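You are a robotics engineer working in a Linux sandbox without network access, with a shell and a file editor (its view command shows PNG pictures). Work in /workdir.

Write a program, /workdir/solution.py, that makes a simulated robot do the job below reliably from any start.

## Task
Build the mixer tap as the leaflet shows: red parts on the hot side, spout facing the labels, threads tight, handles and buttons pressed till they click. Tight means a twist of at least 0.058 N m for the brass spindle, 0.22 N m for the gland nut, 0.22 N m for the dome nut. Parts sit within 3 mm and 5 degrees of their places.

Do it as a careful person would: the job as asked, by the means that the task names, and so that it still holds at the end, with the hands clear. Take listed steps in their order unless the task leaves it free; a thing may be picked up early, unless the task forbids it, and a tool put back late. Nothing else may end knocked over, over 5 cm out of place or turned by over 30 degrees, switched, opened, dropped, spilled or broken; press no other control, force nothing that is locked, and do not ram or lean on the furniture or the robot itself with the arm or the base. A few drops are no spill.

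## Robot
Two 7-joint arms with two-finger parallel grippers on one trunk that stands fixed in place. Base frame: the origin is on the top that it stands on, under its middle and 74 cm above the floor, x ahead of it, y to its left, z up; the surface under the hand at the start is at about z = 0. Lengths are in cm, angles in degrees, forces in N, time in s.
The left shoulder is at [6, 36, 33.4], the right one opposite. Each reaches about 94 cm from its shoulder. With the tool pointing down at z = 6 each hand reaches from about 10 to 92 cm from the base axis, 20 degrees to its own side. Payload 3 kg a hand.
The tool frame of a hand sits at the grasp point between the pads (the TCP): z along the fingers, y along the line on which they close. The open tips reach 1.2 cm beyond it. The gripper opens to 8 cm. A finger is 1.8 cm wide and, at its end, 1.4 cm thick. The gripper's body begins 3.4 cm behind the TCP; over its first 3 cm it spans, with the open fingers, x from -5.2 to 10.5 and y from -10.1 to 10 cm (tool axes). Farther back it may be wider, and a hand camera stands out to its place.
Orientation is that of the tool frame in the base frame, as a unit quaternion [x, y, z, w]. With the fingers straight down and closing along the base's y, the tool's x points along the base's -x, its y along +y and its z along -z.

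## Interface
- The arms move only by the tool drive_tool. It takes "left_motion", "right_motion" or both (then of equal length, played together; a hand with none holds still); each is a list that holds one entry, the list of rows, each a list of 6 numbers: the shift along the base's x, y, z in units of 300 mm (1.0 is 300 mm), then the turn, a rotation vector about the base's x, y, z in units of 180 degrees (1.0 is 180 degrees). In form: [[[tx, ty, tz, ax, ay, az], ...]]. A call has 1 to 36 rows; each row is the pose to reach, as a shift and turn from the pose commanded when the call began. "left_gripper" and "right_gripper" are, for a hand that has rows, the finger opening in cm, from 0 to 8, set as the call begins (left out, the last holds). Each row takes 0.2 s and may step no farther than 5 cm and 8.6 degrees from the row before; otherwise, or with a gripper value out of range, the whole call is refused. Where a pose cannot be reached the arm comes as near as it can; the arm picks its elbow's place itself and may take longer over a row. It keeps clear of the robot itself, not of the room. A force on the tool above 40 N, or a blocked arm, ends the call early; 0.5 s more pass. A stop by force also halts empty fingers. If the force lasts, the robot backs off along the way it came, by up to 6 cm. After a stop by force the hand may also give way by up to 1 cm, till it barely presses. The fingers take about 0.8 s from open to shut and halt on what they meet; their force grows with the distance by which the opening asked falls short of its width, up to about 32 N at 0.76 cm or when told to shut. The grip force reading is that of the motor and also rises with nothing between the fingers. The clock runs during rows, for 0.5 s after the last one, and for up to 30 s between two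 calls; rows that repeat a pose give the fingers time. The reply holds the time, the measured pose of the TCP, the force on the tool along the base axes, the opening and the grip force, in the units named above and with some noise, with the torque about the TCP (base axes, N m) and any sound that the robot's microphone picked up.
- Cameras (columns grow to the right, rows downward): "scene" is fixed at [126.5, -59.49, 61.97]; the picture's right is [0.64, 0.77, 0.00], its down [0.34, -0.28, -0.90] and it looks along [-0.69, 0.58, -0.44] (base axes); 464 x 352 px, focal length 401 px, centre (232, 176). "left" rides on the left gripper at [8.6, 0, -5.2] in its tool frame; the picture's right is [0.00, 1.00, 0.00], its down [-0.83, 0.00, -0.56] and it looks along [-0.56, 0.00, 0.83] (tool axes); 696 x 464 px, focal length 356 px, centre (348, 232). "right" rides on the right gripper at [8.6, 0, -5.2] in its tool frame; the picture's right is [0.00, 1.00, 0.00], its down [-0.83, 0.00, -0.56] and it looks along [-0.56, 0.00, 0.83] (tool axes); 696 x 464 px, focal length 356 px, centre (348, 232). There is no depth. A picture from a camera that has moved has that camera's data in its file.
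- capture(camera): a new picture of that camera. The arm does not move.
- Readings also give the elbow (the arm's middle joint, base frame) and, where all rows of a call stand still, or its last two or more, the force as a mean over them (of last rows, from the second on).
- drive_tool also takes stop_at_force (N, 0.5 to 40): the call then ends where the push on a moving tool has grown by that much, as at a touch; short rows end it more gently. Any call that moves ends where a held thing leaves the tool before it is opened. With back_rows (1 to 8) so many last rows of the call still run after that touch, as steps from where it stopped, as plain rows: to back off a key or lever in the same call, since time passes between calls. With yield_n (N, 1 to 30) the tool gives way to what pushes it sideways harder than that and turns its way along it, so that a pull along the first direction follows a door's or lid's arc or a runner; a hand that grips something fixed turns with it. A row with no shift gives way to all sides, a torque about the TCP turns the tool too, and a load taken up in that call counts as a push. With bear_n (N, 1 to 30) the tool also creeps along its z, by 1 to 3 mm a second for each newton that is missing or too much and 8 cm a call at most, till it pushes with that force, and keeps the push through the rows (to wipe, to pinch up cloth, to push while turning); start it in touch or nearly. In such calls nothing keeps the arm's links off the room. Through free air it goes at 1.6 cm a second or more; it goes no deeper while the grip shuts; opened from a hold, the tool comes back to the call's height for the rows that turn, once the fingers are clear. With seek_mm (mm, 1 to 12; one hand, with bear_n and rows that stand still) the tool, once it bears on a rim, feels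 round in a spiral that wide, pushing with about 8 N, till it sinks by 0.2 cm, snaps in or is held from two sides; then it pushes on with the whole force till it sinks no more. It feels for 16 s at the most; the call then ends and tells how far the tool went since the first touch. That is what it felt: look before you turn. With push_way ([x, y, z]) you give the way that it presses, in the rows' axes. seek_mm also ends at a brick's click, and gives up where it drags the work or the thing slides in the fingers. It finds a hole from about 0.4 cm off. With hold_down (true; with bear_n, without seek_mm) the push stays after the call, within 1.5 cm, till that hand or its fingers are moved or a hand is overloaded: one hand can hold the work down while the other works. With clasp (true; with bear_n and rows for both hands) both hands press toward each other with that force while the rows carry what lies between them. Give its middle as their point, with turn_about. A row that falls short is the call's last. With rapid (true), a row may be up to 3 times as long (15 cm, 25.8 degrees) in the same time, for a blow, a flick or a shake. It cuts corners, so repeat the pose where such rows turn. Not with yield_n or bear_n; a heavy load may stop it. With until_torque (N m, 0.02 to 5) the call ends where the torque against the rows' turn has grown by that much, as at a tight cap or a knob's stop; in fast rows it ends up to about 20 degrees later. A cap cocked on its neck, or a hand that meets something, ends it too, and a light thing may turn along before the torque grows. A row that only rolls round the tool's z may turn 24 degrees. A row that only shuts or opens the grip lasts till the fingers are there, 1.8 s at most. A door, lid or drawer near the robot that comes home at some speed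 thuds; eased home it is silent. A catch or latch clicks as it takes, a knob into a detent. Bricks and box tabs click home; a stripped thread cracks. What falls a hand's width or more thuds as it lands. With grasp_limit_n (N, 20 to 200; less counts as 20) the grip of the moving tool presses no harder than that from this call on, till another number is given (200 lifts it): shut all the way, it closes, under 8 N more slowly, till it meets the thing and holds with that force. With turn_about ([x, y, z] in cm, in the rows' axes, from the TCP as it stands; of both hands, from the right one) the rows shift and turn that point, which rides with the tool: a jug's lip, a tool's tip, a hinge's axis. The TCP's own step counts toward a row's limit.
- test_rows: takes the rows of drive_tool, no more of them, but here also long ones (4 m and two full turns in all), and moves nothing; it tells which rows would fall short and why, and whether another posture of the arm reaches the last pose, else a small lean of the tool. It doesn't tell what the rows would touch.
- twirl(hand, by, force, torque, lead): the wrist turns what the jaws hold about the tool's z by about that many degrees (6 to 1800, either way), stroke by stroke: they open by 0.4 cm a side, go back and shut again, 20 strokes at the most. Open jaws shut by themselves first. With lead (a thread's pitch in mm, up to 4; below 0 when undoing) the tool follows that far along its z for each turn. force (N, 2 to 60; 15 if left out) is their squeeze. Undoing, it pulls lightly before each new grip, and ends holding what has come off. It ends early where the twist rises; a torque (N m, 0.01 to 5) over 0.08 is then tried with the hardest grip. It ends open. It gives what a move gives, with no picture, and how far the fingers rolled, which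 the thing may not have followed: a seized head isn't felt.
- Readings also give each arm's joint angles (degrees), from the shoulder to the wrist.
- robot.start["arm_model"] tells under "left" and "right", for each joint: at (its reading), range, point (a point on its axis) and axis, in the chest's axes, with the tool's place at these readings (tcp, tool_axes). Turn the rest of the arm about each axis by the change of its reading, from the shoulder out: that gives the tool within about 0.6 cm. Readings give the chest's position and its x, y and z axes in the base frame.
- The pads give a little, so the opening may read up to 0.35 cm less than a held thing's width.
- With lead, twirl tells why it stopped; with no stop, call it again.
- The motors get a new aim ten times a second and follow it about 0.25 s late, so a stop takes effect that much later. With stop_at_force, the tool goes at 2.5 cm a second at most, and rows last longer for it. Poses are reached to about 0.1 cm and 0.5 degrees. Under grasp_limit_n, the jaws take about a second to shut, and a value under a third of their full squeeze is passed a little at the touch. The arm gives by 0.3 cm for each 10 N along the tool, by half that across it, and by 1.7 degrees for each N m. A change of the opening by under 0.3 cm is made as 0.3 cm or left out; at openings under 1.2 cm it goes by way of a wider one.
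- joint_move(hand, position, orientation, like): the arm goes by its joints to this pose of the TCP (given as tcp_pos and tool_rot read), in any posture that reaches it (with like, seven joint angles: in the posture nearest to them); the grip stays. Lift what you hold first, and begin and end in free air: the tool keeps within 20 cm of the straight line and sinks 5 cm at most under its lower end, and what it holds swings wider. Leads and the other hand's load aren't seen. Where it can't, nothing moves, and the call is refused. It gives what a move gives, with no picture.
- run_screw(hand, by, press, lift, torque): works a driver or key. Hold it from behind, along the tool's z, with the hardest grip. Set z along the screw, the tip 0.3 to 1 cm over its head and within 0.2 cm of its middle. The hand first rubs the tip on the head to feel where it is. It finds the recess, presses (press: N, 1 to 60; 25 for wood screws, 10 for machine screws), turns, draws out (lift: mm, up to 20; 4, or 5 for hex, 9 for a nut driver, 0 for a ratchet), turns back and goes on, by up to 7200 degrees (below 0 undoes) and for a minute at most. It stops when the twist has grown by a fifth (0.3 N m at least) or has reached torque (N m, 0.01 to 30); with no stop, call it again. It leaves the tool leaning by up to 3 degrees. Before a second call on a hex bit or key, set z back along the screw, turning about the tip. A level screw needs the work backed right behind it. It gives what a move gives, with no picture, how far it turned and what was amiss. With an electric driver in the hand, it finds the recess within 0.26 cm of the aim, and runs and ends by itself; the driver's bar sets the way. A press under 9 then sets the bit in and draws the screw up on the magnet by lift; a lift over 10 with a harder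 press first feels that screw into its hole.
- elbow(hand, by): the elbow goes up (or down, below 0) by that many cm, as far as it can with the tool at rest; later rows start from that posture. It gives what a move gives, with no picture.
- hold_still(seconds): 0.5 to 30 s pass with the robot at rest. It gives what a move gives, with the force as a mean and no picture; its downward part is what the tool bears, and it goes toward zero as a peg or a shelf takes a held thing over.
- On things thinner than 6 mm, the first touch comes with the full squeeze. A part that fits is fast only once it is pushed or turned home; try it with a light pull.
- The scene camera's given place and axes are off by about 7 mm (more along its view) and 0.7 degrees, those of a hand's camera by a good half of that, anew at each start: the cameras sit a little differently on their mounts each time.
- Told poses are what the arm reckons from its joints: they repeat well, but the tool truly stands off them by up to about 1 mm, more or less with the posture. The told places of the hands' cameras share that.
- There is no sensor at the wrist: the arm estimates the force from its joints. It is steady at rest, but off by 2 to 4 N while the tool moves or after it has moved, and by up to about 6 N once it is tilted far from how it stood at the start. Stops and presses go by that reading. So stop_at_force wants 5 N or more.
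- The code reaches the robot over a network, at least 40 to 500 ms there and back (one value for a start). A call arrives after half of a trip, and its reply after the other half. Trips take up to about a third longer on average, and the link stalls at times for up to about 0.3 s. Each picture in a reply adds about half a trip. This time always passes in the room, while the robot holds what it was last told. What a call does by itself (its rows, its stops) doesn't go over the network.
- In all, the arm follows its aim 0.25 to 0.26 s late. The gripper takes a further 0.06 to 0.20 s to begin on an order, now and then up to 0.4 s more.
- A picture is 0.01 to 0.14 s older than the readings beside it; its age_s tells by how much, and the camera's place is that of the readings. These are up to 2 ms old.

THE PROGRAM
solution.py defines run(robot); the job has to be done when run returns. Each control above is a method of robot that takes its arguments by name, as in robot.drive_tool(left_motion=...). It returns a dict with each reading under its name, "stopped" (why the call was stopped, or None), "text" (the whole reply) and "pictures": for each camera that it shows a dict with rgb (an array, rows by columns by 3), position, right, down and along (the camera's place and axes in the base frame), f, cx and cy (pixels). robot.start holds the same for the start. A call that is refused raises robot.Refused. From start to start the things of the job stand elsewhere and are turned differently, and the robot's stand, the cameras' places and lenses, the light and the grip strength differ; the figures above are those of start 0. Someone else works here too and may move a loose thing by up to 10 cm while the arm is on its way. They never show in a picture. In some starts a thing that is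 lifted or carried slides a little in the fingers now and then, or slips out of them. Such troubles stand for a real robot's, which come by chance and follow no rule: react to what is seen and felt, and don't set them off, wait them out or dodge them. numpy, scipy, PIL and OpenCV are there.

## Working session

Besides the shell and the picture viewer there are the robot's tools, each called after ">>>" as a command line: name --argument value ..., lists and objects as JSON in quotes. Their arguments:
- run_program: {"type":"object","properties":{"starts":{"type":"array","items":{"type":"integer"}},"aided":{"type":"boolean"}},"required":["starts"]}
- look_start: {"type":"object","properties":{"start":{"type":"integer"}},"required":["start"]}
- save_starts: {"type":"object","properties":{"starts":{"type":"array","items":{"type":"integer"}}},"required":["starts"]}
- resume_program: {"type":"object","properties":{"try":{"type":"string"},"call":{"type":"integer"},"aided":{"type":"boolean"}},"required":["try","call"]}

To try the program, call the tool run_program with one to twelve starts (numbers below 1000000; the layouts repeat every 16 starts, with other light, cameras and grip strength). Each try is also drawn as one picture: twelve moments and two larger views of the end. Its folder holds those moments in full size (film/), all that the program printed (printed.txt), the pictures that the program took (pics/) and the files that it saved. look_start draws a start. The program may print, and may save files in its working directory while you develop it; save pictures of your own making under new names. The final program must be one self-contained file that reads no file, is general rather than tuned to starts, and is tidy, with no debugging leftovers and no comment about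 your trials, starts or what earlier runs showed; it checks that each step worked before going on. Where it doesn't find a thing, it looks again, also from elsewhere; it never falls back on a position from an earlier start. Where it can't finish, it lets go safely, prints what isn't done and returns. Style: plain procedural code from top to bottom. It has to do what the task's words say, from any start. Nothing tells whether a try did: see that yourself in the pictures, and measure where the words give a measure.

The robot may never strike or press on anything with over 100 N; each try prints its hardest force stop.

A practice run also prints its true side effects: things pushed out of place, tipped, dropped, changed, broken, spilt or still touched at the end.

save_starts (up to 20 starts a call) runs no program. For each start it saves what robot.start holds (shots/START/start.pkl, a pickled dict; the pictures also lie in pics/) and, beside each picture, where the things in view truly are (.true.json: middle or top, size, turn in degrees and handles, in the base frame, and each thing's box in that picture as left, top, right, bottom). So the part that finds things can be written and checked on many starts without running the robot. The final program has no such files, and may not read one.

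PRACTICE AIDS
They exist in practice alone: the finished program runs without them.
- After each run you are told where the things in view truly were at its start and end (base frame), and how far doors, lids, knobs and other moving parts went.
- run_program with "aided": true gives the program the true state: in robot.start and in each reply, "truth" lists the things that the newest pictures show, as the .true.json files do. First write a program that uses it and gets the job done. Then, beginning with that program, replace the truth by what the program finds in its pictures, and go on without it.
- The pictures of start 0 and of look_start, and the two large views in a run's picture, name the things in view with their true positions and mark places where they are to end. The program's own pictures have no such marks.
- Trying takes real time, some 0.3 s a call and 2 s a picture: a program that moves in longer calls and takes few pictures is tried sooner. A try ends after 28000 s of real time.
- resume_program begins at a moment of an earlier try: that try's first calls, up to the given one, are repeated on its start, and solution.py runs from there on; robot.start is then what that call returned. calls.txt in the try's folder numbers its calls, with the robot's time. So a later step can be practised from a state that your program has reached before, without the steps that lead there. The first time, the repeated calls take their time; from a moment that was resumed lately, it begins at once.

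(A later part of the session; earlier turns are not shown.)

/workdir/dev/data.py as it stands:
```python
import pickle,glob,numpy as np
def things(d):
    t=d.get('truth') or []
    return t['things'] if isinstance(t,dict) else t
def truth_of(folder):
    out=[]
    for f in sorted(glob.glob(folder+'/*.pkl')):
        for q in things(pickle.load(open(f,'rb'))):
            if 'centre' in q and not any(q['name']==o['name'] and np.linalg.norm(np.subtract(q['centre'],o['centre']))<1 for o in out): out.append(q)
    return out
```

```bash
cd /workdir; cat dev/wrap.py dev/off.py dev/L.py dev/ed.py dev/t9.py; ls dev runs
```

```text
# ================= development wrapper (not part of the program)
import time as _time, pickle as _pickle, traceback as _tb, functools as _ft
_L = []; _M = dict(n=0, truth={}, views=[], depth=0)
_NAME = {'swivel spout':'spout','fluted handle':'handle','gland nut':'gland nut','spout seal':'seal','dome nut':'dome nut','brass spindle':'spindle','red jumper valve':'red valve','black jumper valve':'black valve','brass washer':'washer','cone packing':'packing','red index button':'red button','blue index button':'blue button'}
def _log(*a):
    _L.append(' '.join(x if isinstance(x, str) else np.array2string(np.asarray(x, float), precision=2, suppress_small=True, separator=',', max_line_width=999) for x in a))
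def _save():
    open('log.txt', 'w').write('\n'.join(_L) + '\n'); _pickle.dump(_M['views'], open('views.pkl', 'wb'))
class _Robot:
    def __init__(s, r): s.r = r; s.start = r.start; s.Refused = r.Refused
    def __getattr__(s, name):
        def call(**kw):
            r = getattr(s.r, name)(**kw); _M['n'] += 1
            t = r.get('truth')
            if t: _M['truth'] = t['things'] if isinstance(t, dict) else t
            if name != 'capture':
                hs = [h for h in SIDE if h + '_motion' in kw or kw.get('hand') == h]
                opts = ' '.join('%s=%s' % (k, round(v, 3) if isinstance(v, float) else v) for k, v in kw.items() if 'motion' not in k and k != 'hand')
                extra = ' | '.join(l[:130] for l in r['text'].split('\n') if not l.startswith(('t:', 'left_', 'right_', 'chest', 'left joints', 'right joints', 'stops so far')))
                h = hs[0] if hs else 'left'
                R = Rotation.from_quat(r[h + '_tool_rot']).as_matrix()
                _log('    #%d t%.0f' % (_M['n'], r['t']), name[:5], '+'.join(x[0] for x in hs), opts, r[h + '_tcp_pos'], 'yaw %.0f lean %.0f' % (heading(-(swing(R[:, 2], -UP) @ R)[:, 0]), angle(R[:, 2], -UP)), 'F', np.round(r[h + '_force']), 'gap %.2f' % r[h + '_finger_gap'], extra)
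            return r
        return call
def _true(kind, c):
    d = [(np.linalg.norm(np.subtract(q['centre'], c)), q) for q in _M['truth'] if _NAME.get(q['name']) == kind and 'centre' in q]
    if not d: return ''
    q = min(d, key=lambda x: x[0])[1]
    return 'TRUE-mine %s tilt %s' % (np.round(np.subtract(q['centre'], c), 2).tolist(), q.get('tilt'))
def _desc(part):
    p, R = part['p'], part['R']
    if part['state'] in SIDE: p, R = tcp(part['state']) + tool(part['state']) @ p, tool(part['state']) @ R
    c = p + R @ ([6.4, 0, 1.6] if part['kind'] == 'spout' else [0, 0, KINDS[part['kind']]['height'] / 2])
    return '%s %s tilt %.0f hd %.0f sc %.2f %s' % (part['kind'], np.round(p, 2).tolist(), angle(R[:, 2], UP), heading(R[:, 0 if part['kind'] == 'spout' else 2]), part['score'], _true(part['kind'], c))
def _wrap(name, after):
    f = globals()[name]
    @_ft.wraps(f)
    def g(*a, **k):
        try: r = f(*a, **k)
        except Trouble as e:
            if name in ('fit_part', 'aim_spout', 'free_hands', 'get_bearings'): _log('!! TROUBLE', name, str(e)); print('t%.0f #%d TROUBLE' % (now['t'], _M['n']), e); _save()
            raise
        after(r, *a, **k); return r
    globals()[name] = g
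def _copy(): return [dict(p) for p in parts]
_wrap('look', lambda r, robot, hand, d: _M['views'].append(dict(n=_M['n'], hand=hand, d=d, gap=gap(hand), bias=dict(bias), mounts=dict(mounts), body=dict(body), leaflet=dict(leaflet), parts=_copy(), truth=_M['truth'])))
_wrap('calibrate', lambda r, hand, *a: _log('CAL', hand, str(r), body[hand][0], Rotation.from_matrix(body[hand][1]).as_rotvec(degrees=True), mounts[hand]))
_wrap('find_leaflet', lambda r, *a: _log('LEAFLET', str(r), leaflet['foot'], heading(leaflet['R'][:, 0])))
_wrap('find_parts', lambda r, *a: [_log('FOUND', _desc(p).split(' TRUE')[0]) for p in parts if p['state'] == 'loose'] + [_log('SCORES', ' '.join('%s%.2f' % (p['kind'][:3], p['score']) for p in parts if p['state'] == 'loose'), 'MISSING', str([k for k in KINDS if missing(k)]), 'cpu %.0f' % _time.process_time())])
_wrap('locate', lambda r, robot, hand, part, yaw: _log('  LOCATE #%d' % _M['n'], str(r), _desc(part)))
_wrap('look_in_hand', lambda r, robot, hand: _log('  INHAND #%d' % _M['n'], now.get('dev', 0), held(hand)['p'], held(hand)['R'][:, 2], _desc(held(hand))))
_wrap('pick', lambda r, robot, hand, part: _log('  PICK', hand, r, 'cost %.0f' % _M['cost'], 'gap %.2f' % gap(hand), part['p'], part['R'][:, 2]))
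_wrap('insert', lambda r, robot, hand, site: _log('  IN', held(hand)['kind'], 'foot %.2f' % foot_height(hand)))
_wrap('feel_top', lambda r, robot, hand, kind, site: _log('  FEEL', kind, hand, '%.2f' % r))
_wrap('fit_part', lambda r, robot, kind, site: (_log('DONE', kind, site, 't%.0f #%d cpu %.0f' % (now['t'], _M['n'], _time.process_time())), _save()))
_wrap('aim_spout', lambda r, robot: _log('SPOUT', [heading(p['R'][:, 0]) for p in parts if p['kind'] == 'spout']))
_wrap('best_grasp', lambda r, hand, part: _M.update(cost=r[0]))
_run = run
def run(robot):
    t0 = _time.time()
    try: _run(_Robot(robot))
    except Exception: _log(_tb.format_exc()); print(_tb.format_exc()[-900:])
    print('end t%.0f calls %d cpu %.0f real %.0f fitted %d' % (now['t'], _M['n'], _time.process_time(), _time.time() - t0, sum(p['state'] == 'fitted' for p in parts)))
    _save()
"""offline access to the program"""
import sys,glob,pickle,time,os
sys.path.insert(0,'/workdir/dev')
src=''.join(open(f).read() for f in sorted(glob.glob('/workdir/src/[a-z]_*.py')))
exec(compile(src,'prog','exec'))
np.set_printoptions(suppress=True,linewidth=200,precision=2)
from data import truth_of,things
add_shapes()
def load(f): return pickle.load(open(f,'rb'))
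def begin(folder):
    s=load(folder+'/start.pkl'); note(s); parts.clear(); body.clear(); leaflet.clear()
    for h in SIDE:
        p,R=camera_pose(s['pictures'][h]); bias[h]=p-tcp(h); mounts[h]=np.zeros(6)
def V(f,h,d):
    x=load(f); note(x['r']); return view_of(h,x['pic'],d)
def draw(v,items,centre=None,scale=3,half=60):
    cs=project(v,np.asarray(centre if centre is not None else items[0][1]+items[0][2][:,2])).round()
    M=np.array([[scale,0,-(cs[0]-half)*scale],[0,scale,-(cs[1]-half)*scale]],float)
    im=cv2.warpAffine((255*(v['rgb'][:,:,::-1]*(.6+.4*v['free'][...,None])/255)**.8).astype(np.uint8),M,(int(2*half*scale),)*2,flags=cv2.INTER_CUBIC)
    for shape,p,R in items:
        for u in seen_contour(v,shape,p,R,2)[1]:
            u=M@[*u,1]; cv2.circle(im,(int(round(u[0]*4)),int(round(u[1]*4))),4,(255,0,255),-1,shift=2)
    return im
def sheet(t,cols,out='/workdir/v/a.png'):
    t=list(t)
    while len(t)%cols: t.append(np.zeros_like(t[0]))
    cv2.imwrite(out,np.vstack([np.hstack(t[i:i+cols]) for i in range(0,len(t),cols)]))
PAL=np.array([(60,90,60),(0,0,255),(255,60,0),(0,200,255),(0,0,0),(230,230,230)],np.uint8)
NAME={'swivel spout':'spout','fluted handle':'handle','gland nut':'gland nut','spout seal':'seal','dome nut':'dome nut','brass spindle':'spindle','red jumper valve':'red valve','black jumper valve':'black valve','brass washer':'washer','cone packing':'packing','red index button':'red button','blue index button':'blue button'}
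def tmid(part):
    return part['p']+part['R']@[6.4,0,1.6] if part['kind']=='spout' else middle(part)
def nearest_truth(T,part):
    d=[(np.linalg.norm(np.subtract(q['centre'],tmid(part))),q) for q in T if NAME.get(q['name'])==part['kind']]
    return min(d,key=lambda x:x[0]) if d else (99,None)
import json
from PIL import Image
def RUN(r): return '/workdir/runs/'+r.replace('_','_start')
_meta={}
def meta(r):
    if r not in _meta: _meta[r]={m['n']:m for m in load(RUN(r)+'/views.pkl')}
    return _meta[r]
def state(r,n):
    m=meta(r)[n]
    for g in ('bias','mounts','body','leaflet'): globals()[g].clear(); globals()[g].update(m[g])
    parts[:]=[dict(p) for p in m['parts']]
    return m
def W(r,n,d=None):
    """the view of call n in run r (sets the state of that moment)"""
    m=state(r,n); h=m['hand']; f=sorted(glob.glob(RUN(r)+'/pics/*.png'),key=lambda f:int(os.path.basename(f).split('_')[0]))[3+list(meta(r)).index(n)][:-4]
    pic=json.load(open(f+'.json')); pic['rgb']=np.array(Image.open(f+'.png').convert('RGB'))
    now[h+'_finger_gap']=m['gap']; v=view_of(h,pic,d or m['d'])
    now[h+'_tcp_pos']=v['p']; now[h+'_tool_rot']=Rotation.from_matrix(v['R']).as_quat()
    return v

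def SV(r,first): 
    ns=[n for n in meta(r) if n>=first][:12]; return [W(r,n) for n in ns]
def alltruth(r,first):
    T={}
    for n in [n for n in meta(r) if n>=first][:12]:
        for q in meta(r)[n]['truth']:
            if q['name'] in NAME: T[(q['name'],tuple(np.round(q['centre'])))]=q
    return list(T.values())
"""L.py RUN [from to]: high-level lines, or all lines between two call numbers"""
import sys,re,glob
f=glob.glob('/workdir/runs/'+sys.argv[1].replace('_','_start')+'/log.txt')[0]
a,b=(int(sys.argv[2]),int(sys.argv[3])) if len(sys.argv)>3 else (None,None)
n=0
for l in open(f):
    l=l.rstrip(); m=re.match(r'    #(\d+) ',l)
    if m: n=int(m.group(1))
    if a is None and (m or l.startswith('FOUND')): continue
    if a is not None and not a<=n<=b: continue
    l=re.sub(r'stopped in row (\d+) \(\w+ hand\): the force on the tool changed.*',r'STOP\1',l)
    l=re.sub(r'(left|right)_gripper','g',l).replace('grasp_limit_n=200 ','').replace('grasp_limit_n','lim').replace('stop_at_force','saf').replace('drive ','').replace('-0.,','0,').replace('-0.]','0]').replace('.,',',').replace('.]',']').replace('fingers rolled: ','rolled ').replace('stopped: the twist at the wrist rose to the torque asked for','TORQUE').replace('TRUE-mine','T-m')
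    l=re.sub(r'\s*,\s*',',',l); l=re.sub(r' +',' ',l).replace('[ ','[').replace(' ]',']').replace(' yaw ',' y').replace(' lean ',' l').replace(' F [',' F[').replace(' gap ',' gap')
    print(l.strip()[:200])
def sub(f,old,new,count=1):
    f='/workdir/src/'+f; s=open(f).read(); assert old in s,(f,old); open(f,'w').write(s.replace(old,new) if count==0 else s.replace(old,new,count))
def between(f,a,b,new):
    f='/workdir/src/'+f; s=open(f).read(); i=s.index(a); j=s.index(b,i) if b else len(s); open(f,'w').write(s[:i]+new+s[j:])
A,B,C,D,E,F,G,H='a_head.py b_motion.py c_vision.py d_scene.py e_clear.py f_look.py g_handle.py h_steps.py'.split()
exec(open('dev/off.py').read())
t=[]
for r,ns in (('020_3',(327,329,311)),('020_1',(441,443,425)),('020_4',(407,409,391))):
    for n in ns:
        v=W(r,n); c=on_body(v['hand'],UP*(9.8 if n!=ns[2] else 11.8)); t.append(draw(v,[],c,4 if n!=ns[2] else 2.5,60 if n!=ns[2] else 96))
        print(r,n,[(q['centre'],q['size'],q['tilt']) for q in meta(r)[n]['truth'] if 'seal' in q['name']])
sheet(t,3)
dev:
L.py
ba.py
c1.py
data.py
e1.py
e10.py
e11.py
e12.py
e2.py
e3.py
e4.py
e5.py
e6.py
e7.py
e7h.py
e8.py
e9.py
e9h.py
ed.py
head0.py
lib0.py
m1.py
m2.py
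m3.py
m4.py
mont.py
motion.py
off.py
r1.py
show.py
t1.py
t2.py
t3.py
t4.py
t5.py
t6.py
t7.py
t8.py
t9.py
v1.py
vis0.py
wrap.py

runs:
002_start0
003_start0
004_start0
005_start0
006_start0
007_start0
008_start0
009_start0
010_start0
011_start0
013_start0
013_start1
013_start12
013_start13
013_start2
013_start3
013_start4
013_start6
014_start0
015_start0
015_start16
016_start0
017_start0
017_start32
018_start0
018_start32
019_start0
019_start5
020_start0
020_start1
020_start13
020_start2
020_start3
020_start4
```

View /workdir/v/a.png

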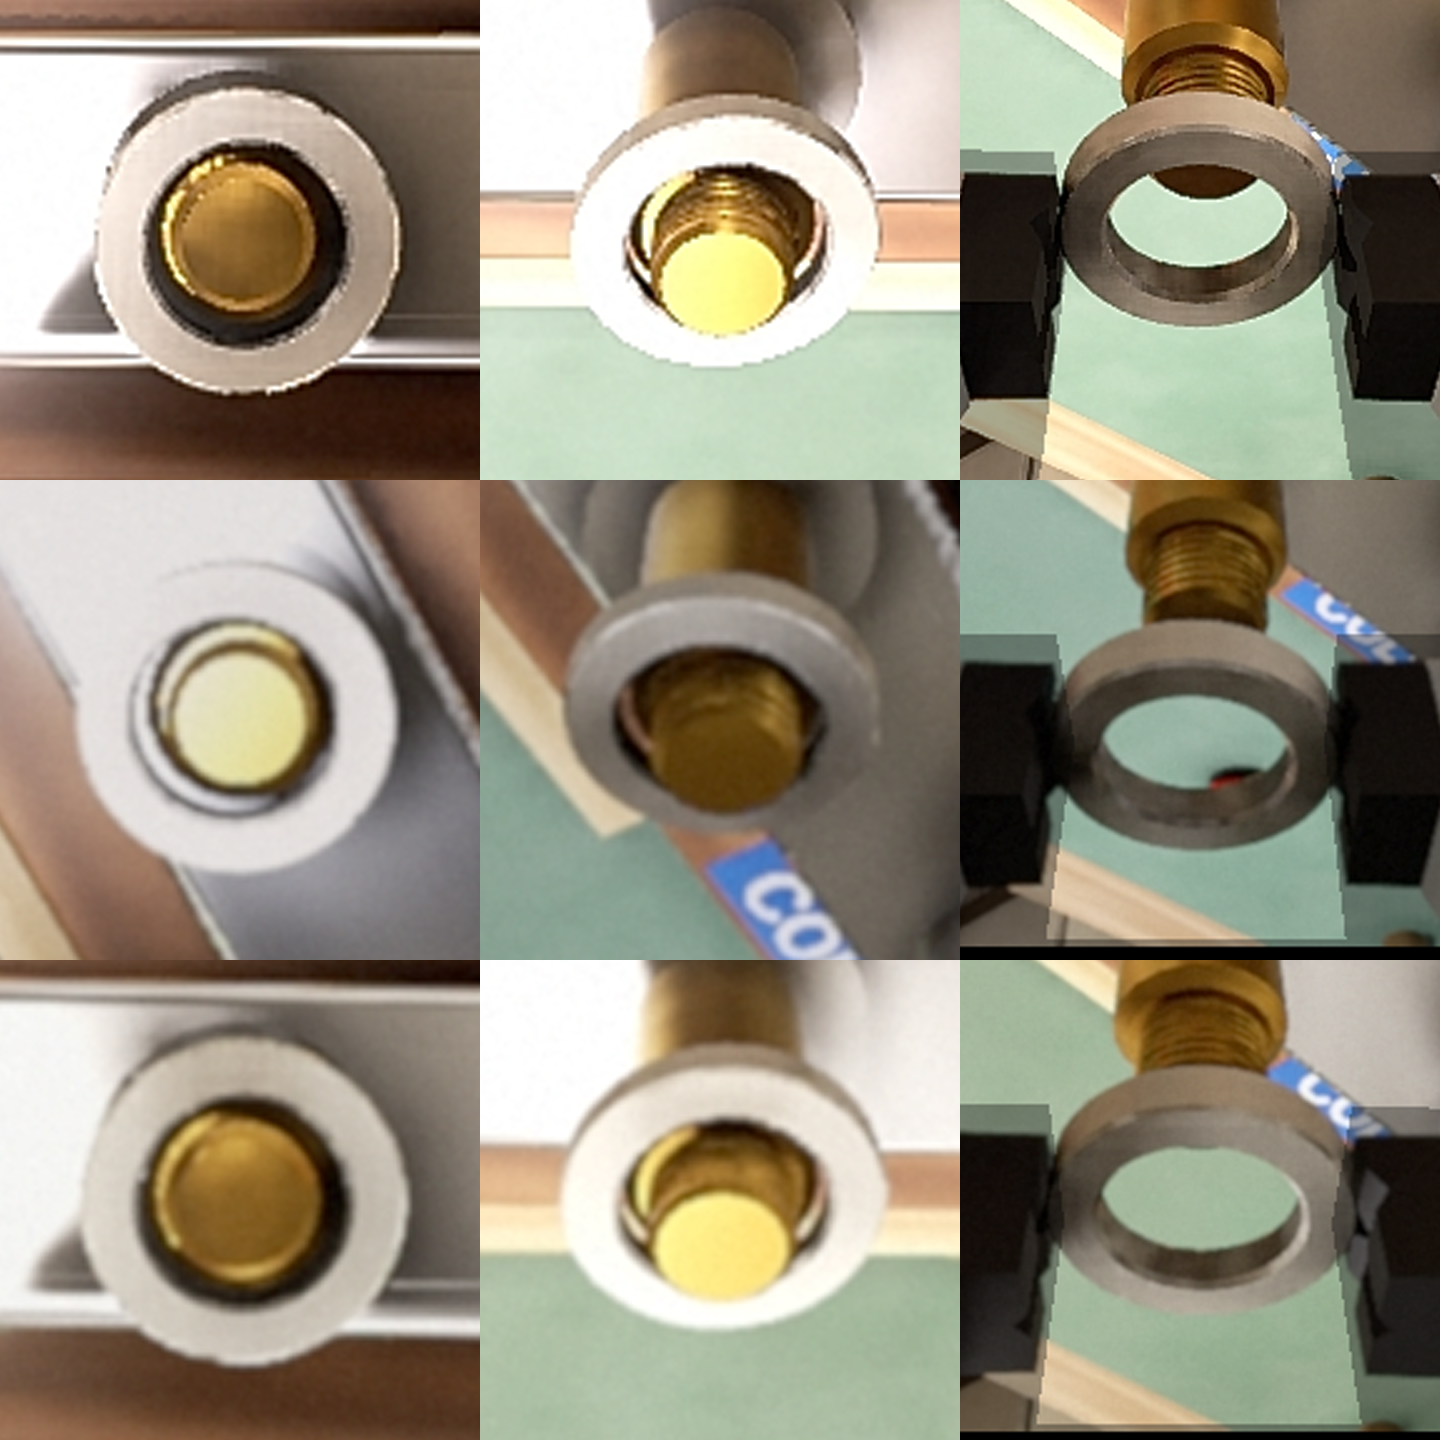

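```bash
cd /workdir; python dev/L.py 020_3 300 345; echo; python dev/L.py 020_0 | grep -n -B6 -A3 "DONE seal"
```

```text
#300 t919 l [46.02,47.03,30.] y0 l0 F[1,2,0] gap1.66
#301 t921 r g=8.0 [70.56,-40.08,9.42] y0 l28 F[-2,-1,2] gap7.99
#303 t923 r g=8.0 [66.7,-40.11,10.12] y0 l0 F[0,-1,-1] gap7.99
LOCATE #304 True seal [66.93,-40.02,1.93] tilt 0 hd 168 sc 0.99 T-m [0.07,0.02,0.02] tilt 0
#305 t925 r g=4.35 [66.95,-39.98,5.6] y-0 l0 F[-1,-2,2] gap4.39
#306 t927 r saf=6 [66.94,-40.,2.58] y-0 l0 F[0,0,2] gap4.39
#307 t928 r g=3.25 [66.94,-40.01,2.6] y-0 l0 F[0,0,2] gap3.56
#308 t929 r saf=15 [66.95,-40.06,3.5] y-0 l0 F[-1,-1,-1] gap3.20 stopped in row 3 (right hand): the held thing left the tool; the commanded pose is now the measured one
#309 t930 r saf=15 [66.88,-40.01,5.] y-0 l0 F[-2,-2,-2] gap3.20
PICK right fit cost 6 gap3.20 [0.01,-0.,0.67] [0,0,-1]
#310 t935 r [50.59,-6.05,12.62] y45 l0 F[-2,-1,0] gap3.20
INHAND #311 [0.16,0.67,0.85] [0.01,-0.,0.67] [0,0,-1] seal [50.58,-6.05,11.95] tilt 0 hd -4 sc 0.99 T-m [0.02,0.05,-0.7] tilt 0
#312 t936 r [50.61,-6.06,12.17] y45 l0 F[-3,0,2] gap3.20
#313 t938 r saf=6 [50.58,-6.05,10.82] y45 l0 F[0,0,1] gap3.53 STOP8
#314 t940 r saf=6 [50.58,-6.04,10.79] y45 l0 F[0,0,1] gap3.53 STOP3
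IN seal foot 10.23
#315 t940 r g=4.73 [50.58,-6.03,10.79] y45 l0 F[0,0,1] gap4.72
#316 t941 r [50.56,-6.09,12.89] y45 l0 F[0,0,-2] gap4.72
#317 t943 r g=2.5 [50.58,-6.07,12.88] y45 l0 F[0,0,-1] gap2.52
#318 t944 r g=2.5 [50.58,-6.07,12.88] y45 l0 F[0,0,-2] gap2.52
#319 t946 r saf=6 [50.53,-6.03,11.24] y45 l0 F[-2,0,1] gap2.52 STOP6
#320 t947 r saf=6 [50.52,-6.03,11.24] y45 l0 F[-1,0,1] gap2.52 STOP2
FEEL seal right 3.94
#321 t949 r saf=28 [50.53,-6.02,11.22] y45 l0 F[-2,-1,3] gap2.52 STOP6
#322 t951 r saf=20 [50.53,-6.01,11.22] y45 l0 F[-2,-1,3] gap2.52 STOP9
#323 t952 r [50.51,-6.,13.14] y45 l0 F[-3,-1,-1] gap2.52
!! TROUBLE fit_part the seal is not on its seat
#324 t953 r g=3.72 [50.51,-5.98,13.18] y45 l0 F[-1,0,-1] gap3.71
#325 t955 r [50.48,-6.01,17.18] y45 l0 F[0,-1,-1] gap3.71
#326 t957 r g=8.0 [54.03,-6.03,17.65] y0 l28 F[-2,-1,1] gap7.99
#328 t959 r g=8.0 [50.29,-6.11,18.48] y0 l0 F[-1,0,1] gap7.99
LOCATE #329 True seal [50.58,-5.95,9.37] tilt 0 hd -4 sc 0.82 T-m [0.02,0.05,-0.02] tilt 6
#330 t961 r g=4.35 [50.63,-5.97,13.13] y0 l0 F[0,-1,0] gap4.39
#331 t963 r saf=6 [50.59,-5.91,10.09] y0 l0 F[-1,-2,2] gap4.39
#332 t964 r g=3.25 [50.57,-5.91,10.09] y-0 l0 F[-1,-1,0] gap3.53
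#333 t966 r saf=15 [50.65,-5.94,11.94] y-0 l0 F[-2,1,-2] gap3.17 stopped in row 6 (right hand): the held thing left the tool; the commanded pose is now the measured one
#334 t966 r saf=15 [50.61,-5.96,12.41] y-0 l0 F[-1,0,-1] gap3.17
PICK right fit cost 6 gap3.17 [-0.01,-0.,0.72] [0,0,-1]
#335 t969 r [50.57,-6.05,12.63] y45 l0 F[-2,-1,2] gap3.17
INHAND #336 [0.29,0.6,0.35] [-0.01,-0.,0.72] [0,0,-1] seal [50.58,-6.04,11.91] tilt 0 hd -153 sc 0.82 T-m [0.02,0.04,-0.16] tilt 6
#337 t970 r [50.55,-6.07,12.16] y45 l0 F[-1,0,0] gap3.17
#338 t973 r saf=6 [50.57,-6.03,10.43] y45 l0 F[0,-1,1] gap3.53 STOP10
#339 t974 r saf=6 [50.57,-6.03,10.43] y45 l0 F[-1,-1,2] gap3.53 STOP3
IN seal foot 9.82
#340 t975 r g=4.73 [50.57,-6.03,10.42] y45 l0 F[-1,-1,1] gap4.72
#341 t976 r [50.5,-6.07,12.8] y45 l0 F[1,-1,-2] gap4.72
#342 t978 r g=2.5 [50.53,-6.03,12.91] y45 l0 F[0,0,-2] gap2.52
#343 t978 r g=2.5 [50.53,-6.03,12.92] y45 l0 F[0,0,-2] gap2.52
#344 t980 r saf=6 [50.61,-6.05,11.31] y45 l0 F[-1,-2,-1] gap2.52 STOP6
#345 t981 r saf=6 [50.56,-6.01,11.22] y45 l0 F[-2,-2,-1] gap2.56 STOP2
FEEL seal right 3.92

67-DONE gland nut cold t909 #289 cpu 65
68-LOCATE #295 True seal [66.94,-34.97,1.89] tilt 0 hd -168 sc 1.04 T-m [0.06,-0.03,0.06] tilt 0
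69-PICK right fit cost 6 gap3.17 [0.01,-0.,0.64] [-0.01,0.,-1.]
70-INHAND #302 [0.21,0.61,0.35] [0.01,-0.,0.64] [-0.01,0.,-1.] seal [50.44,-1.02,12.01] tilt 0 hd 159 sc 1.04 T-m [0.06,0.02,-0.26] tilt 2
71-IN seal foot 9.68
72-FEEL seal right 3.76
73:DONE seal post t952 #315 cpu 66
74-LOCATE #319 True spout [72.04,-1.53,0.94] tilt 5 hd 166 sc 0.98 T-m [-0.13,0.04,0.84] tilt 3
75-PICK right fit cost 11 gap3.51 [0.04,0.,4.13] [0,0,-1]
76-INHAND #327 [0.54,0.56,0.05] [0.04,0.,4.13] [0,0,-1] spout [50.44,-1.04,11.97] tilt 0 hd 45 sc 0.98 T-m [0.12,0.02,0.75] tilt 2
```

```bash
cd /workdir; python dev/L.py 020_1 415 475 | cut -c1-150; sed -n 305,325p runs/020_start3/calls.txt | cut -c1-200; cat dev/e12.py | head -60
```

```text
#415 t1105 r g=8.0 [70.44,-34.92,9.31] y0 l28 F[1,1,0] gap7.99
#417 t1106 r g=8.0 [66.58,-35.01,10.11] y-0 l0 F[1,2,1] gap7.99
LOCATE #418 True seal [66.87,-35.09,1.77] tilt 0 hd -174 sc 0.98 T-m [0.13,0.09,0.18] tilt 0
#419 t1108 r g=4.35 [66.81,-35.05,5.48] y-0 l0 F[1,2,1] gap4.39
#420 t1110 r saf=6 [66.9,-35.12,2.52] y-0 l0 F[1,2,0] gap4.39
#421 t1111 r g=3.25 [66.89,-35.12,2.52] y-0 l0 F[1,2,0] gap3.54
#422 t1112 r saf=15 [66.9,-35.09,3.46] y-0 l0 F[1,2,-1] gap3.20 stopped in row 3 (right hand): the held thing left the tool; the commanded pose is now
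#423 t1114 r saf=15 [66.85,-35.08,4.88] y-0 l0 F[0,1,-1] gap3.20
PICK right fit cost 6 gap3.20 [0.02,-0.,0.75] [0,0,-1]
#424 t1118 r [50.53,-1.07,12.75] y45 l0 F[0,2,2] gap3.20
INHAND #425 [0.53,0.62,0.15] [0.02,-0.,0.75] [0,0,-1] seal [50.51,-1.09,12.0] tilt 0 hd 22 sc 0.98 T-m [0.09,0.09,-0.05] tilt 1
#426 t1118 r [50.54,-1.08,12.4] y45 l0 F[1,2,2] gap3.20
#427 t1121 r saf=6 [50.51,-1.,10.25] y45 l0 F[1,2,2] gap3.54 STOP11
#428 t1122 r saf=6 [50.51,-1.,10.24] y45 l0 F[1,2,2] gap3.54 STOP3
IN seal foot 9.49
#429 t1123 r g=4.74 [50.51,-1.,10.23] y45 l0 F[1,2,2] gap4.73
#430 t1124 r [50.48,-1.04,12.99] y45 l0 F[2,2,0] gap4.73
#431 t1126 r g=2.5 [50.48,-1.03,12.98] y45 l0 F[2,2,0] gap2.55
#432 t1126 r g=2.5 [50.48,-1.03,12.98] y45 l0 F[2,2,0] gap2.55
#433 t1128 r saf=6 [50.44,-0.93,11.17] y45 l0 F[1,1,2] gap2.55 STOP7
#434 t1129 r saf=6 [50.45,-0.94,11.17] y45 l0 F[1,1,2] gap2.55 STOP2
FEEL seal right 3.77
#435 t1131 r saf=28 [50.49,-0.95,11.17] y45 l0 F[0,1,2] gap2.55 STOP6
#436 t1134 r saf=20 [50.48,-0.98,11.16] y45 l0 F[1,0,2] gap2.55 STOP9
#437 t1135 r [50.48,-1.07,13.12] y45 l0 F[2,1,0] gap2.55
!! TROUBLE fit_part the seal is not on its seat
#438 t1136 r g=3.75 [50.48,-1.07,13.11] y45 l0 F[2,1,0] gap3.74
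#439 t1137 r [50.55,-1.03,17.1] y45 l0 F[2,1,-1] gap3.74
#440 t1139 r g=8.0 [52.14,2.02,16.98] y60 l28 F[-1,1,-2] gap7.99
#442 t1140 r g=8.0 [50.35,-1.3,17.76] y60 l0 F[1,1,0] gap7.99
LOCATE #443 True seal [50.5,-1.08,9.55] tilt 0 hd 23 sc 0.71 T-m [0.1,0.18,-0.2] tilt 7
#444 t1142 r g=4.35 [50.53,-1.08,13.24] y60 l0 F[1,1,0] gap4.39
#445 t1144 r saf=6 [50.48,-1.09,10.24] y60 l0 F[2,1,0] gap4.39
#446 t1145 r g=3.25 [50.48,-1.09,10.24] y60 l0 F[2,1,0] gap3.50
#447 t1147 r saf=15 [50.53,-1.09,12.31] y60 l0 F[1,2,0] gap3.23 stopped in row 7 (right hand): the held thing left the tool; the commanded pose is now
#448 t1148 r saf=15 [50.49,-1.06,12.67] y60 l0 F[1,2,0] gap3.23
PICK right fit cost 7 gap3.23 [-0.01,-0.,0.69] [0,0,-1]
#449 t1149 r [50.46,-1.09,12.72] y45 l0 F[1,1,0] gap3.23
INHAND #450 [0.23,0.55,0.7] [-0.01,-0.,0.69] [0,0,-1] seal [50.47,-1.08,12.03] tilt 0 hd -129 sc 0.71 T-m [0.13,0.08,-0.48] tilt 6
#451 t1150 r [50.45,-1.05,12.3] y45 l0 F[1,1,0] gap3.23
#452 t1153 r saf=6 [50.49,-1.01,10.58] y45 l0 F[3,3,2] gap3.47 STOP9
#453 t1154 r saf=6 [50.49,-1.01,10.57] y45 l0 F[2,2,2] gap3.47 STOP3
IN seal foot 9.87
#454 t1155 r g=4.67 [50.48,-1.01,10.56] y45 l0 F[2,2,2] gap4.69
#455 t1156 r [50.52,-1.07,13.02] y45 l0 F[2,3,0] gap4.69
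#456 t1157 r g=2.5 [50.52,-1.07,13.] y45 l0 F[2,2,0] gap2.48
#457 t1158 r g=2.5 [50.52,-1.07,13.] y45 l0 F[2,2,0] gap2.48
#458 t1160 r saf=6 [50.57,-1.06,11.19] y45 l0 F[2,2,1] gap2.48 STOP7
#459 t1161 r saf=6 [50.56,-1.05,11.19] y45 l0 F[1,1,1] gap2.48 STOP2
FEEL seal right 3.79
#460 t1162 r saf=28 [50.57,-1.05,11.17] y45 l0 F[0,2,2] gap2.48 stopped in row 5 (right hand): the force on the tool passed its limit at 40 N (the rea
#461 t1164 r saf=20 [50.56,-1.04,11.16] y45 l1 F[1,2,1] gap2.48 STOP8
#462 t1166 r [50.49,-1.07,13.1] y45 l1 F[2,2,-1] gap2.48
!! TROUBLE fit_part the seal is not on its seat
#463 t1166 r g=3.68 [50.53,-1.08,13.1] y45 l0 F[2,2,0] gap3.67
#464 t1168 r [50.63,-1.02,17.08] y45 l0 F[1,2,-1] gap3.67
#465 t1171 r g=8.0 [53.53,-2.62,17.48] y-30 l28 F[2,2,1] gap7.96
#467 t1172 r g=8.0 [50.24,-0.81,18.14] y-30 l0 F[0,0,-1] gap7.96
LOCATE #468 True seal [50.43,-0.92,9.45] tilt 0 hd -88 sc 0.76 T-m [0.17,0.02,-0.1] tilt 7
#469 t1174 r g=4.35 [50.47,-0.96,13.15] y0 l0 F[1,2,0] gap4.39
#470 t1176 r saf=6 [50.45,-0.93,10.16] y0 l0 F[1,2,0] gap4.39
#471 t1178 r g=3.25 [50.45,-0.94,10.15] y0 l0 F[1,1,0] gap3.54
#472 t1179 r saf=15 [50.45,-0.88,12.15] y0 l0 F[2,3,-1] gap3.20 stopped in row 6 (right hand): the held thing left the tool; the commanded pose is now
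#473 t1180 r saf=15 [50.43,-0.87,12.54] y0 l0 F[1,3,-1] gap3.20
PICK right fit cost 7 gap3.20 [0.02,-0.,0.7] [0,0,-1]
#474 t1183 r [50.53,-1.02,12.69] y45 l0 F[1,2,1] gap3.20
INHAND #475 [0.25,0.59,0.35] [0.02,-0.,0.7] [0,0,-1] seal [50.51,-1.04,11.99] tilt 0 hd 23 sc 0.76 T-m [0.09,0.13,-0.34] tilt 7
305 924.9 s drive_tool
306 927.1 s drive_tool
307 928.2 s drive_tool
308 929.1 s drive_tool
309 930.5 s drive_tool
310 934.6 s drive_tool
311 934.8 s capture
312 935.8 s drive_tool
313 938.1 s drive_tool
314 939.5 s drive_tool
315 940.5 s drive_tool
316 941.4 s drive_tool
317 942.9 s drive_tool
318 943.7 s drive_tool
319 945.6 s drive_tool
320 946.8 s drive_tool
321 948.7 s drive_tool
322 951.2 s drive_tool
323 952.2 s drive_tool
324 953.3 s drive_tool
325 954.9 s drive_tool
def run(robot):
    begin(robot); h='right'; X,Y=50.5,-1.0
    move(robot,'left',[50,40,35])
    play(robot,{h:route(h,[([67,-35,12],down(0)),([67,-35,5],down(0))])},{h:5})
    move(robot,h,[67,-35,2.6],step=1,stop_at_force=8); jaws(robot,h,3.25)
    move(robot,h,[67,-35,4],step=.4)
    move(robot,h,[67,-35,15],step=3)
    over(robot,h,12.2,X,Y,down(45)); truth(robot,['seal'],h)
    shift(robot,h,[0,0,-4.4],step=.3,stop_at_force=6); b(h,'in'); truth(robot,['seal'],h)
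    jaws(robot,h,5); move(robot,h,[X,Y,11.6]); jaws(robot,h,2.5); truth(robot,['seal'],h)
    move(robot,h,[X,Y,7.0],step=.4,stop_at_force=25); b(h,'push'); truth(robot,['seal'],h,shot(robot,h,'s_in'))
    bear(robot,h,25,n=10); truth(robot,['seal'],h)
    shift(robot,h,[0,0,8]); truth(robot,['seal'],h,shot(robot,h,'s_done'))
    F=Rotation.from_rotvec([-.013,-.056,0]).as_matrix()@turn(UP,165); o=np.array([72.03,-1.58,.93])
    pick(robot,h,o+F@[0,0,4.1],4.6,200,F@down(90))
    over(robot,h,15.6,X,Y,down(90)); truth(robot,['spout'],h,shot(robot,h,'p_over'))
    shift(robot,h,[0,0,-6.4],step=.3,stop_at_force=6); b(h,'in'); truth(robot,['spout','seal'],h)
    bear(robot,h,15); truth(robot,['spout','seal'],h)
    jaws(robot,h,4.6); shift(robot,h,[0,0,8]); truth(robot,['spout','seal','body'],h,shot(robot,h,'p_done'))
    open('log.txt','w').write(LOG)
LOG=''
def print(*a):
    global LOG; LOG+=' '.join(map(str,a))+'\n'
```

```bash
cd /workdir; python dev/L.py 020_0 302 315 | cut -c1-170; echo; python dev/L.py 020_4 391 440 | grep -v "g=" | cut -c1-170; echo;  for r in 019_0 019_5 020_13; do python dev/L.py $r | grep -i seal | cut -c1-150; done
```

```text
#303 t932 r [50.44,-1.04,12.21] y45 l0 F[0,-1,1] gap3.17
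#304 t935 r saf=6 [50.47,-1.03,10.36] y45 l0 F[1,0,1] gap3.55 STOP10
#305 t936 r saf=6 [50.47,-1.03,10.31] y45 l0 F[0,0,0] gap3.55 STOP3
IN seal foot 9.68
#306 t937 r g=4.75 [50.47,-1.03,10.31] y45 l0 F[0,0,1] gap4.75
#307 t938 r [50.44,-1.,13.05] y45 l0 F[1,0,-1] gap4.75
#308 t940 r g=2.5 [50.49,-1.,13.03] y45 l0 F[1,0,0] gap2.54
#309 t941 r g=2.5 [50.49,-1.03,13.05] y45 l0 F[1,0,0] gap2.54
#310 t943 r saf=6 [50.51,-1.01,11.16] y45 l0 F[2,0,1] gap2.54 STOP7
#311 t944 r saf=6 [50.5,-0.99,11.15] y45 l0 F[-1,-2,7] gap2.54 STOP2
FEEL seal right 3.76
#312 t948 r saf=28 [50.48,-0.95,8.46] y45 l0 F[-5,-4,17] gap2.54
#313 t950 r saf=20 [50.49,-0.93,7.43] y45 l0 F[-5,-4,17] gap2.54
#314 t951 r [50.49,-0.93,7.42] y45 l0 F[-5,-4,17] gap2.54
#315 t952 r [50.45,-1.03,8.64] y45 l0 F[1,0,0] gap2.54
DONE seal post t952 #315 cpu 66

#392 t1075 r [50.57,-10.94,12.29] y45 l0 F[0,-1,2] gap3.24
#393 t1078 r saf=6 [50.57,-10.96,10.52] y45 l0 F[-2,-1,0] gap3.55 STOP10
#394 t1079 r saf=6 [50.58,-10.95,10.49] y45 l0 F[-1,-1,0] gap3.55 STOP3
IN seal foot 9.81
#396 t1082 r [50.55,-10.96,12.99] y45 l0 F[0,-1,-1] gap4.76
#399 t1086 r saf=6 [50.52,-11.,11.2] y45 l0 F[0,0,1] gap2.54 STOP6
#400 t1087 r saf=6 [50.51,-11.,11.18] y45 l0 F[0,0,2] gap2.54 STOP2
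FEEL seal right 3.79
#401 t1089 r saf=28 [50.52,-10.98,11.17] y45 l0 F[-1,-1,4] gap2.54 STOP6
#402 t1091 r saf=20 [50.52,-10.96,11.16] y45 l0 F[-1,0,4] gap2.54 STOP9
#403 t1092 r [50.52,-10.96,13.1] y45 l0 F[-1,0,-1] gap2.54
!! TROUBLE fit_part the seal is not on its seat
#405 t1095 r [50.53,-11.03,17.15] y45 l0 F[0,-1,-2] gap3.74
LOCATE #409 True seal [50.56,-10.96,9.45] tilt 0 hd -179 sc 0.89 T-m [0.04,0.06,-0.1] tilt 4
#411 t1103 r saf=6 [50.58,-10.97,10.17] y0 l0 F[0,0,0] gap4.41
#413 t1106 r saf=15 [50.56,-10.96,12.09] y0 l0 F[0,-1,-1] gap3.24 stopped in row 6 (right hand): the held thing left the tool; the commanded pose is now the measured one
#414 t1107 r saf=15 [50.55,-10.96,12.63] y0 l0 F[0,0,-2] gap3.24
PICK right fit cost 6 gap3.24 [0.02,-0.,0.73] [0,0,-1]
#415 t1110 r [50.57,-11.,12.71] y45 l0 F[-2,-1,1] gap3.24
INHAND #416 [0.19,0.53,0.45] [0.02,-0.,0.73] [0,0,-1] seal [50.56,-11.01,11.98] tilt 0 hd 124 sc 0.89 T-m [0.04,0.01,-0.33] tilt 4
#417 t1111 r [50.56,-10.99,12.34] y45 l0 F[1,-1,1] gap3.24
#418 t1114 r saf=6 [50.56,-10.99,10.54] y45 l0 F[0,-1,2] gap3.51 STOP10
#419 t1115 r saf=6 [50.57,-10.98,10.52] y45 l0 F[-1,0,2] gap3.51 STOP3
IN seal foot 9.80
#421 t1117 r [50.54,-11.,12.94] y45 l0 F[0,0,-1] gap4.72
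#424 t1121 r saf=6 [50.55,-11.02,11.16] y45 l0 F[0,0,0] gap2.50 STOP7
#425 t1122 r saf=6 [50.57,-11.,11.1] y45 l0 F[0,-1,0] gap2.50 STOP2
FEEL seal right 3.71
#426 t1126 r saf=28 [50.58,-10.99,8.53] y45 l0 F[-7,-4,22] gap2.50
#427 t1128 r saf=20 [50.58,-10.95,7.57] y45 l0 F[-7,-4,21] gap2.50
#428 t1129 r [50.59,-10.95,7.55] y45 l0 F[-7,-4,20] gap2.50
#429 t1130 r [50.52,-10.99,8.71] y45 l0 F[1,0,-2] gap2.50
DONE seal post t1130 #429 cpu 165
LOCATE #433 True spout [75.07,-24.89,-0.08] tilt 1 hd 149 sc 1.01 T-m [-0.16,-0.01,1.01] tilt 1
#435 t1146 r saf=6 [74.94,-24.86,4.24] y59 l1 F[-1,-1,1] gap4.60 STOP8
#436 t1148 r saf=6 [75.01,-24.87,4.25] y59 l1 F[-1,-1,1] gap4.60 STOP1
#437 t1148 r [74.99,-24.86,4.36] y59 l1 F[0,0,1] gap4.60
#439 t1152 r saf=15 [74.92,-24.92,6.73] y59 l1 F[-1,-1,-3] gap3.47
PICK right fit cost 11 gap3.47 [0.06,0.,4.44] [0,0,-1]
#440 t1156 r [50.53,-11.08,16.72] y-60 l0 F[1,-1,-2] gap3.47

LOCATE #325 True seal [66.98,-39.99,1.87] tilt 0 hd 4 sc 0.89 T-m [0.02,-0.01,0.08] tilt 0
INHAND #331 [-1.03,-0.05,1.72] [0.12,-0.03,-0.99] seal [51.32,-5.19,10.89] tilt 7 hd -120 sc 0.59 T-m [-0.7,-0.68,0.87] tilt 2
IN seal foot 8.90
FEEL seal right 0.09
!! TROUBLE fit_part the seal is not on its seat
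LOCATE #350 False seal [50.56,-5.95,8.81] tilt 0 hd -106 sc 0.59 T-m [-1.16,-2.05,-2.56] tilt 55
LOCATE #374 True seal [64.64,31.85,1.72] tilt 0 hd -119 sc 0.38 T-m [-15.24,-39.85,4.53] tilt 55
INHAND #380 [-0.11,-0.02,0.76] [0.11,-0.,-0.99] seal [50.45,-6.08,11.82] tilt 6 hd 134 sc 0.15 T-m [-1.03,-1.94,-5.56] tilt 55
INHAND #385 [0.74,-0.02,1.4] [-0.45,-0.,-0.89] seal [49.83,-5.33,11.58] tilt 33 hd -45 sc 0.18 T-m [-0.43,-2.58,-5.29] tilt 55
INHAND #390 [-0.28,-0.04,2.15] [-0.46,-0.,-0.89] seal [51.37,-6.93,11.71] tilt 1 hd -40 sc 0.26 T-m [-1.87,-1.16,-5.46] tilt 55
!! TROUBLE fit_part the seal does not go in
LOCATE #405 True seal [51.18,20.99,1.68] tilt 0 hd 135 sc 0.45 T-m [-1.68,-29.09,4.57] tilt 55
!! TROUBLE fit_part the seal is not seen in the hand
LOCATE #421 False seal [52.44,20.97,0.9] tilt 0 hd 180 sc 0.45 T-m [-2.94,-29.07,5.35] tilt 55
LOCATE #445 True seal [63.88,-6.45,3.76] tilt 19 hd 164 sc 0.34 T-m [-14.31,-1.68,2.5] tilt 55
INHAND #451 [-0.24,-0.03,0.17] [-0.27,-0.,-0.96] seal [50.79,-5.64,13.07] tilt 15 hd 45 sc 0.60 T-m [-1.34,-2.5,-6.81] tilt 55
IN seal foot 9.42
FEEL seal right 3.82
!! TROUBLE fit_part the seal is not on its seat
LOCATE #469 True seal [50.54,-5.88,9.32] tilt 0 hd 24 sc 0.57 T-m [-1.44,-3.02,-3.57] tilt 2
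INHAND #475 [0.02,-0.04,0.91] [-0.07,-0.01,-1.] seal [50.54,-5.96,11.72] tilt 4 hd 39 sc 0.49 T-m [-1.46,-2.95,-6.37] tilt 15
IN seal foot 9.41
FEEL seal right 3.81
!! TROUBLE fit_part the seal is not on its seat
LOCATE #493 True seal [50.63,-5.96,8.82] tilt 0 hd -161 sc 0.54 T-m [-1.73,-3.24,-3.47] tilt 14
INHAND #499 [0.07,-0.04,0.68] [-0.07,0.,-1.] seal [50.53,-5.92,12.04] tilt 4 hd 46 sc 0.45 T-m [-1.64,-3.3,-6.69] tilt 14
IN seal foot 9.02
FEEL seal right 3.40
!! TROUBLE fit_part the seal is not on its seat
LOCATE #517 True seal [50.57,-5.93,8.86] tilt 0 hd -78 sc 0.57 T-m [-1.67,-3.27,-3.51] tilt 14
INHAND #523 [0.12,-0.04,0.68] [-0.06,0.,-1.] seal [50.59,-6.02,12.02] tilt 3 hd 39 sc 0.48 T-m [-1.7,-3.19,-6.67] tilt 14
IN seal foot 9.91
FEEL seal right 3.40
!! TROUBLE fit_part the seal is not on its seat
LOCATE #541 True seal [50.58,-5.98,9.2] tilt 0 hd 46 sc 0.49 T-m [-1.68,-3.22,-3.85] tilt 14
INHAND #547 [0.16,-0.04,1.] [0,0,-1] seal [50.41,-6.1,11.67] tilt 0 hd -47 sc 0.50 T-m [-1.51,-3.1,-6.32] tilt 14
IN seal foot 8.96
FEEL seal right 3.39
!! TROUBLE fit_part the seal is not on its seat
LOCATE #340 True seal [66.95,-44.99,1.95] tilt 0 hd 135 sc 1.05 T-m [0.05,-0.01,-0.0] tilt 0
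INHAND #347 [0.1,0.51,0.7] [0.02,0.,0.72] [0,0,-1] seal [50.54,-10.98,12.0] tilt 0 hd -4 sc 1.05 T-m [0.06,0.08,-0.65] tilt 1
IN seal foot 10.10
FEEL seal right 3.87
!! TROUBLE fit_part the seal is not on its seat
LOCATE #365 True seal [50.49,-10.91,9.64] tilt 0 hd -22 sc 0.86 T-m [0.11,0.01,-0.29] tilt 7
INHAND #372 [0.13,0.4,0.45] [-0.02,0.,0.69] [0,0,-1] seal [50.55,-11.0,12.11] tilt 0 hd 19 sc 0.86 T-m [0.05,0.1,-0.46] tilt 7
IN seal foot 9.89
FEEL seal right 3.86
!! TROUBLE fit_part the seal is not on its seat
LOCATE #390 True seal [50.53,-10.9,9.55] tilt 0 hd 67 sc 0.86 T-m [0.07,0.0,-0.2] tilt 6
INHAND #397 [0.01,0.06,0.2] [0.03,0.,0.71] [0,0,-1] seal [50.55,-11.02,12.06] tilt 0 hd 124 sc 0.86 T-m [0.05,0.22,-2.71] tilt 16
IN seal foot 9.76
FEEL seal right 4.03
DONE seal post t1131 #412 cpu 102
```

```bash
cd /workdir; ls runs/011_start0 runs/010_start0; grep -il seal runs/*/log.txt runs/*/printed.txt; cat runs/011_start0/log.txt | cut -c1-220 | head -50
```

```text
runs/010_start0:
calls.txt
film
film.png
printed.txt
solution.py

runs/011_start0:
b_done.pkl
b_held.pkl
calls.txt
film
film.png
g_done.pkl
h_done.pkl
h_held.pkl
pics
printed.txt
solution.py
runs/017_start0/log.txt
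runs/017_start32/log.txt
runs/018_start0/log.txt
runs/018_start32/log.txt
runs/019_start0/log.txt
runs/019_start5/log.txt
runs/020_start0/log.txt
runs/020_start1/log.txt
runs/020_start13/log.txt
runs/020_start2/log.txt
runs/020_start3/log.txt
runs/020_start4/log.txt
runs/015_start0/printed.txt
runs/015_start16/printed.txt
runs/016_start0/printed.txt
runs/019_start0/printed.txt
runs/019_start5/printed.txt
runs/020_start1/printed.txt
runs/020_start13/printed.txt
runs/020_start2/printed.txt
runs/020_start3/printed.txt
runs/020_start4/printed.txtcat: runs/011_start0/log.txt: No such file or directory
```

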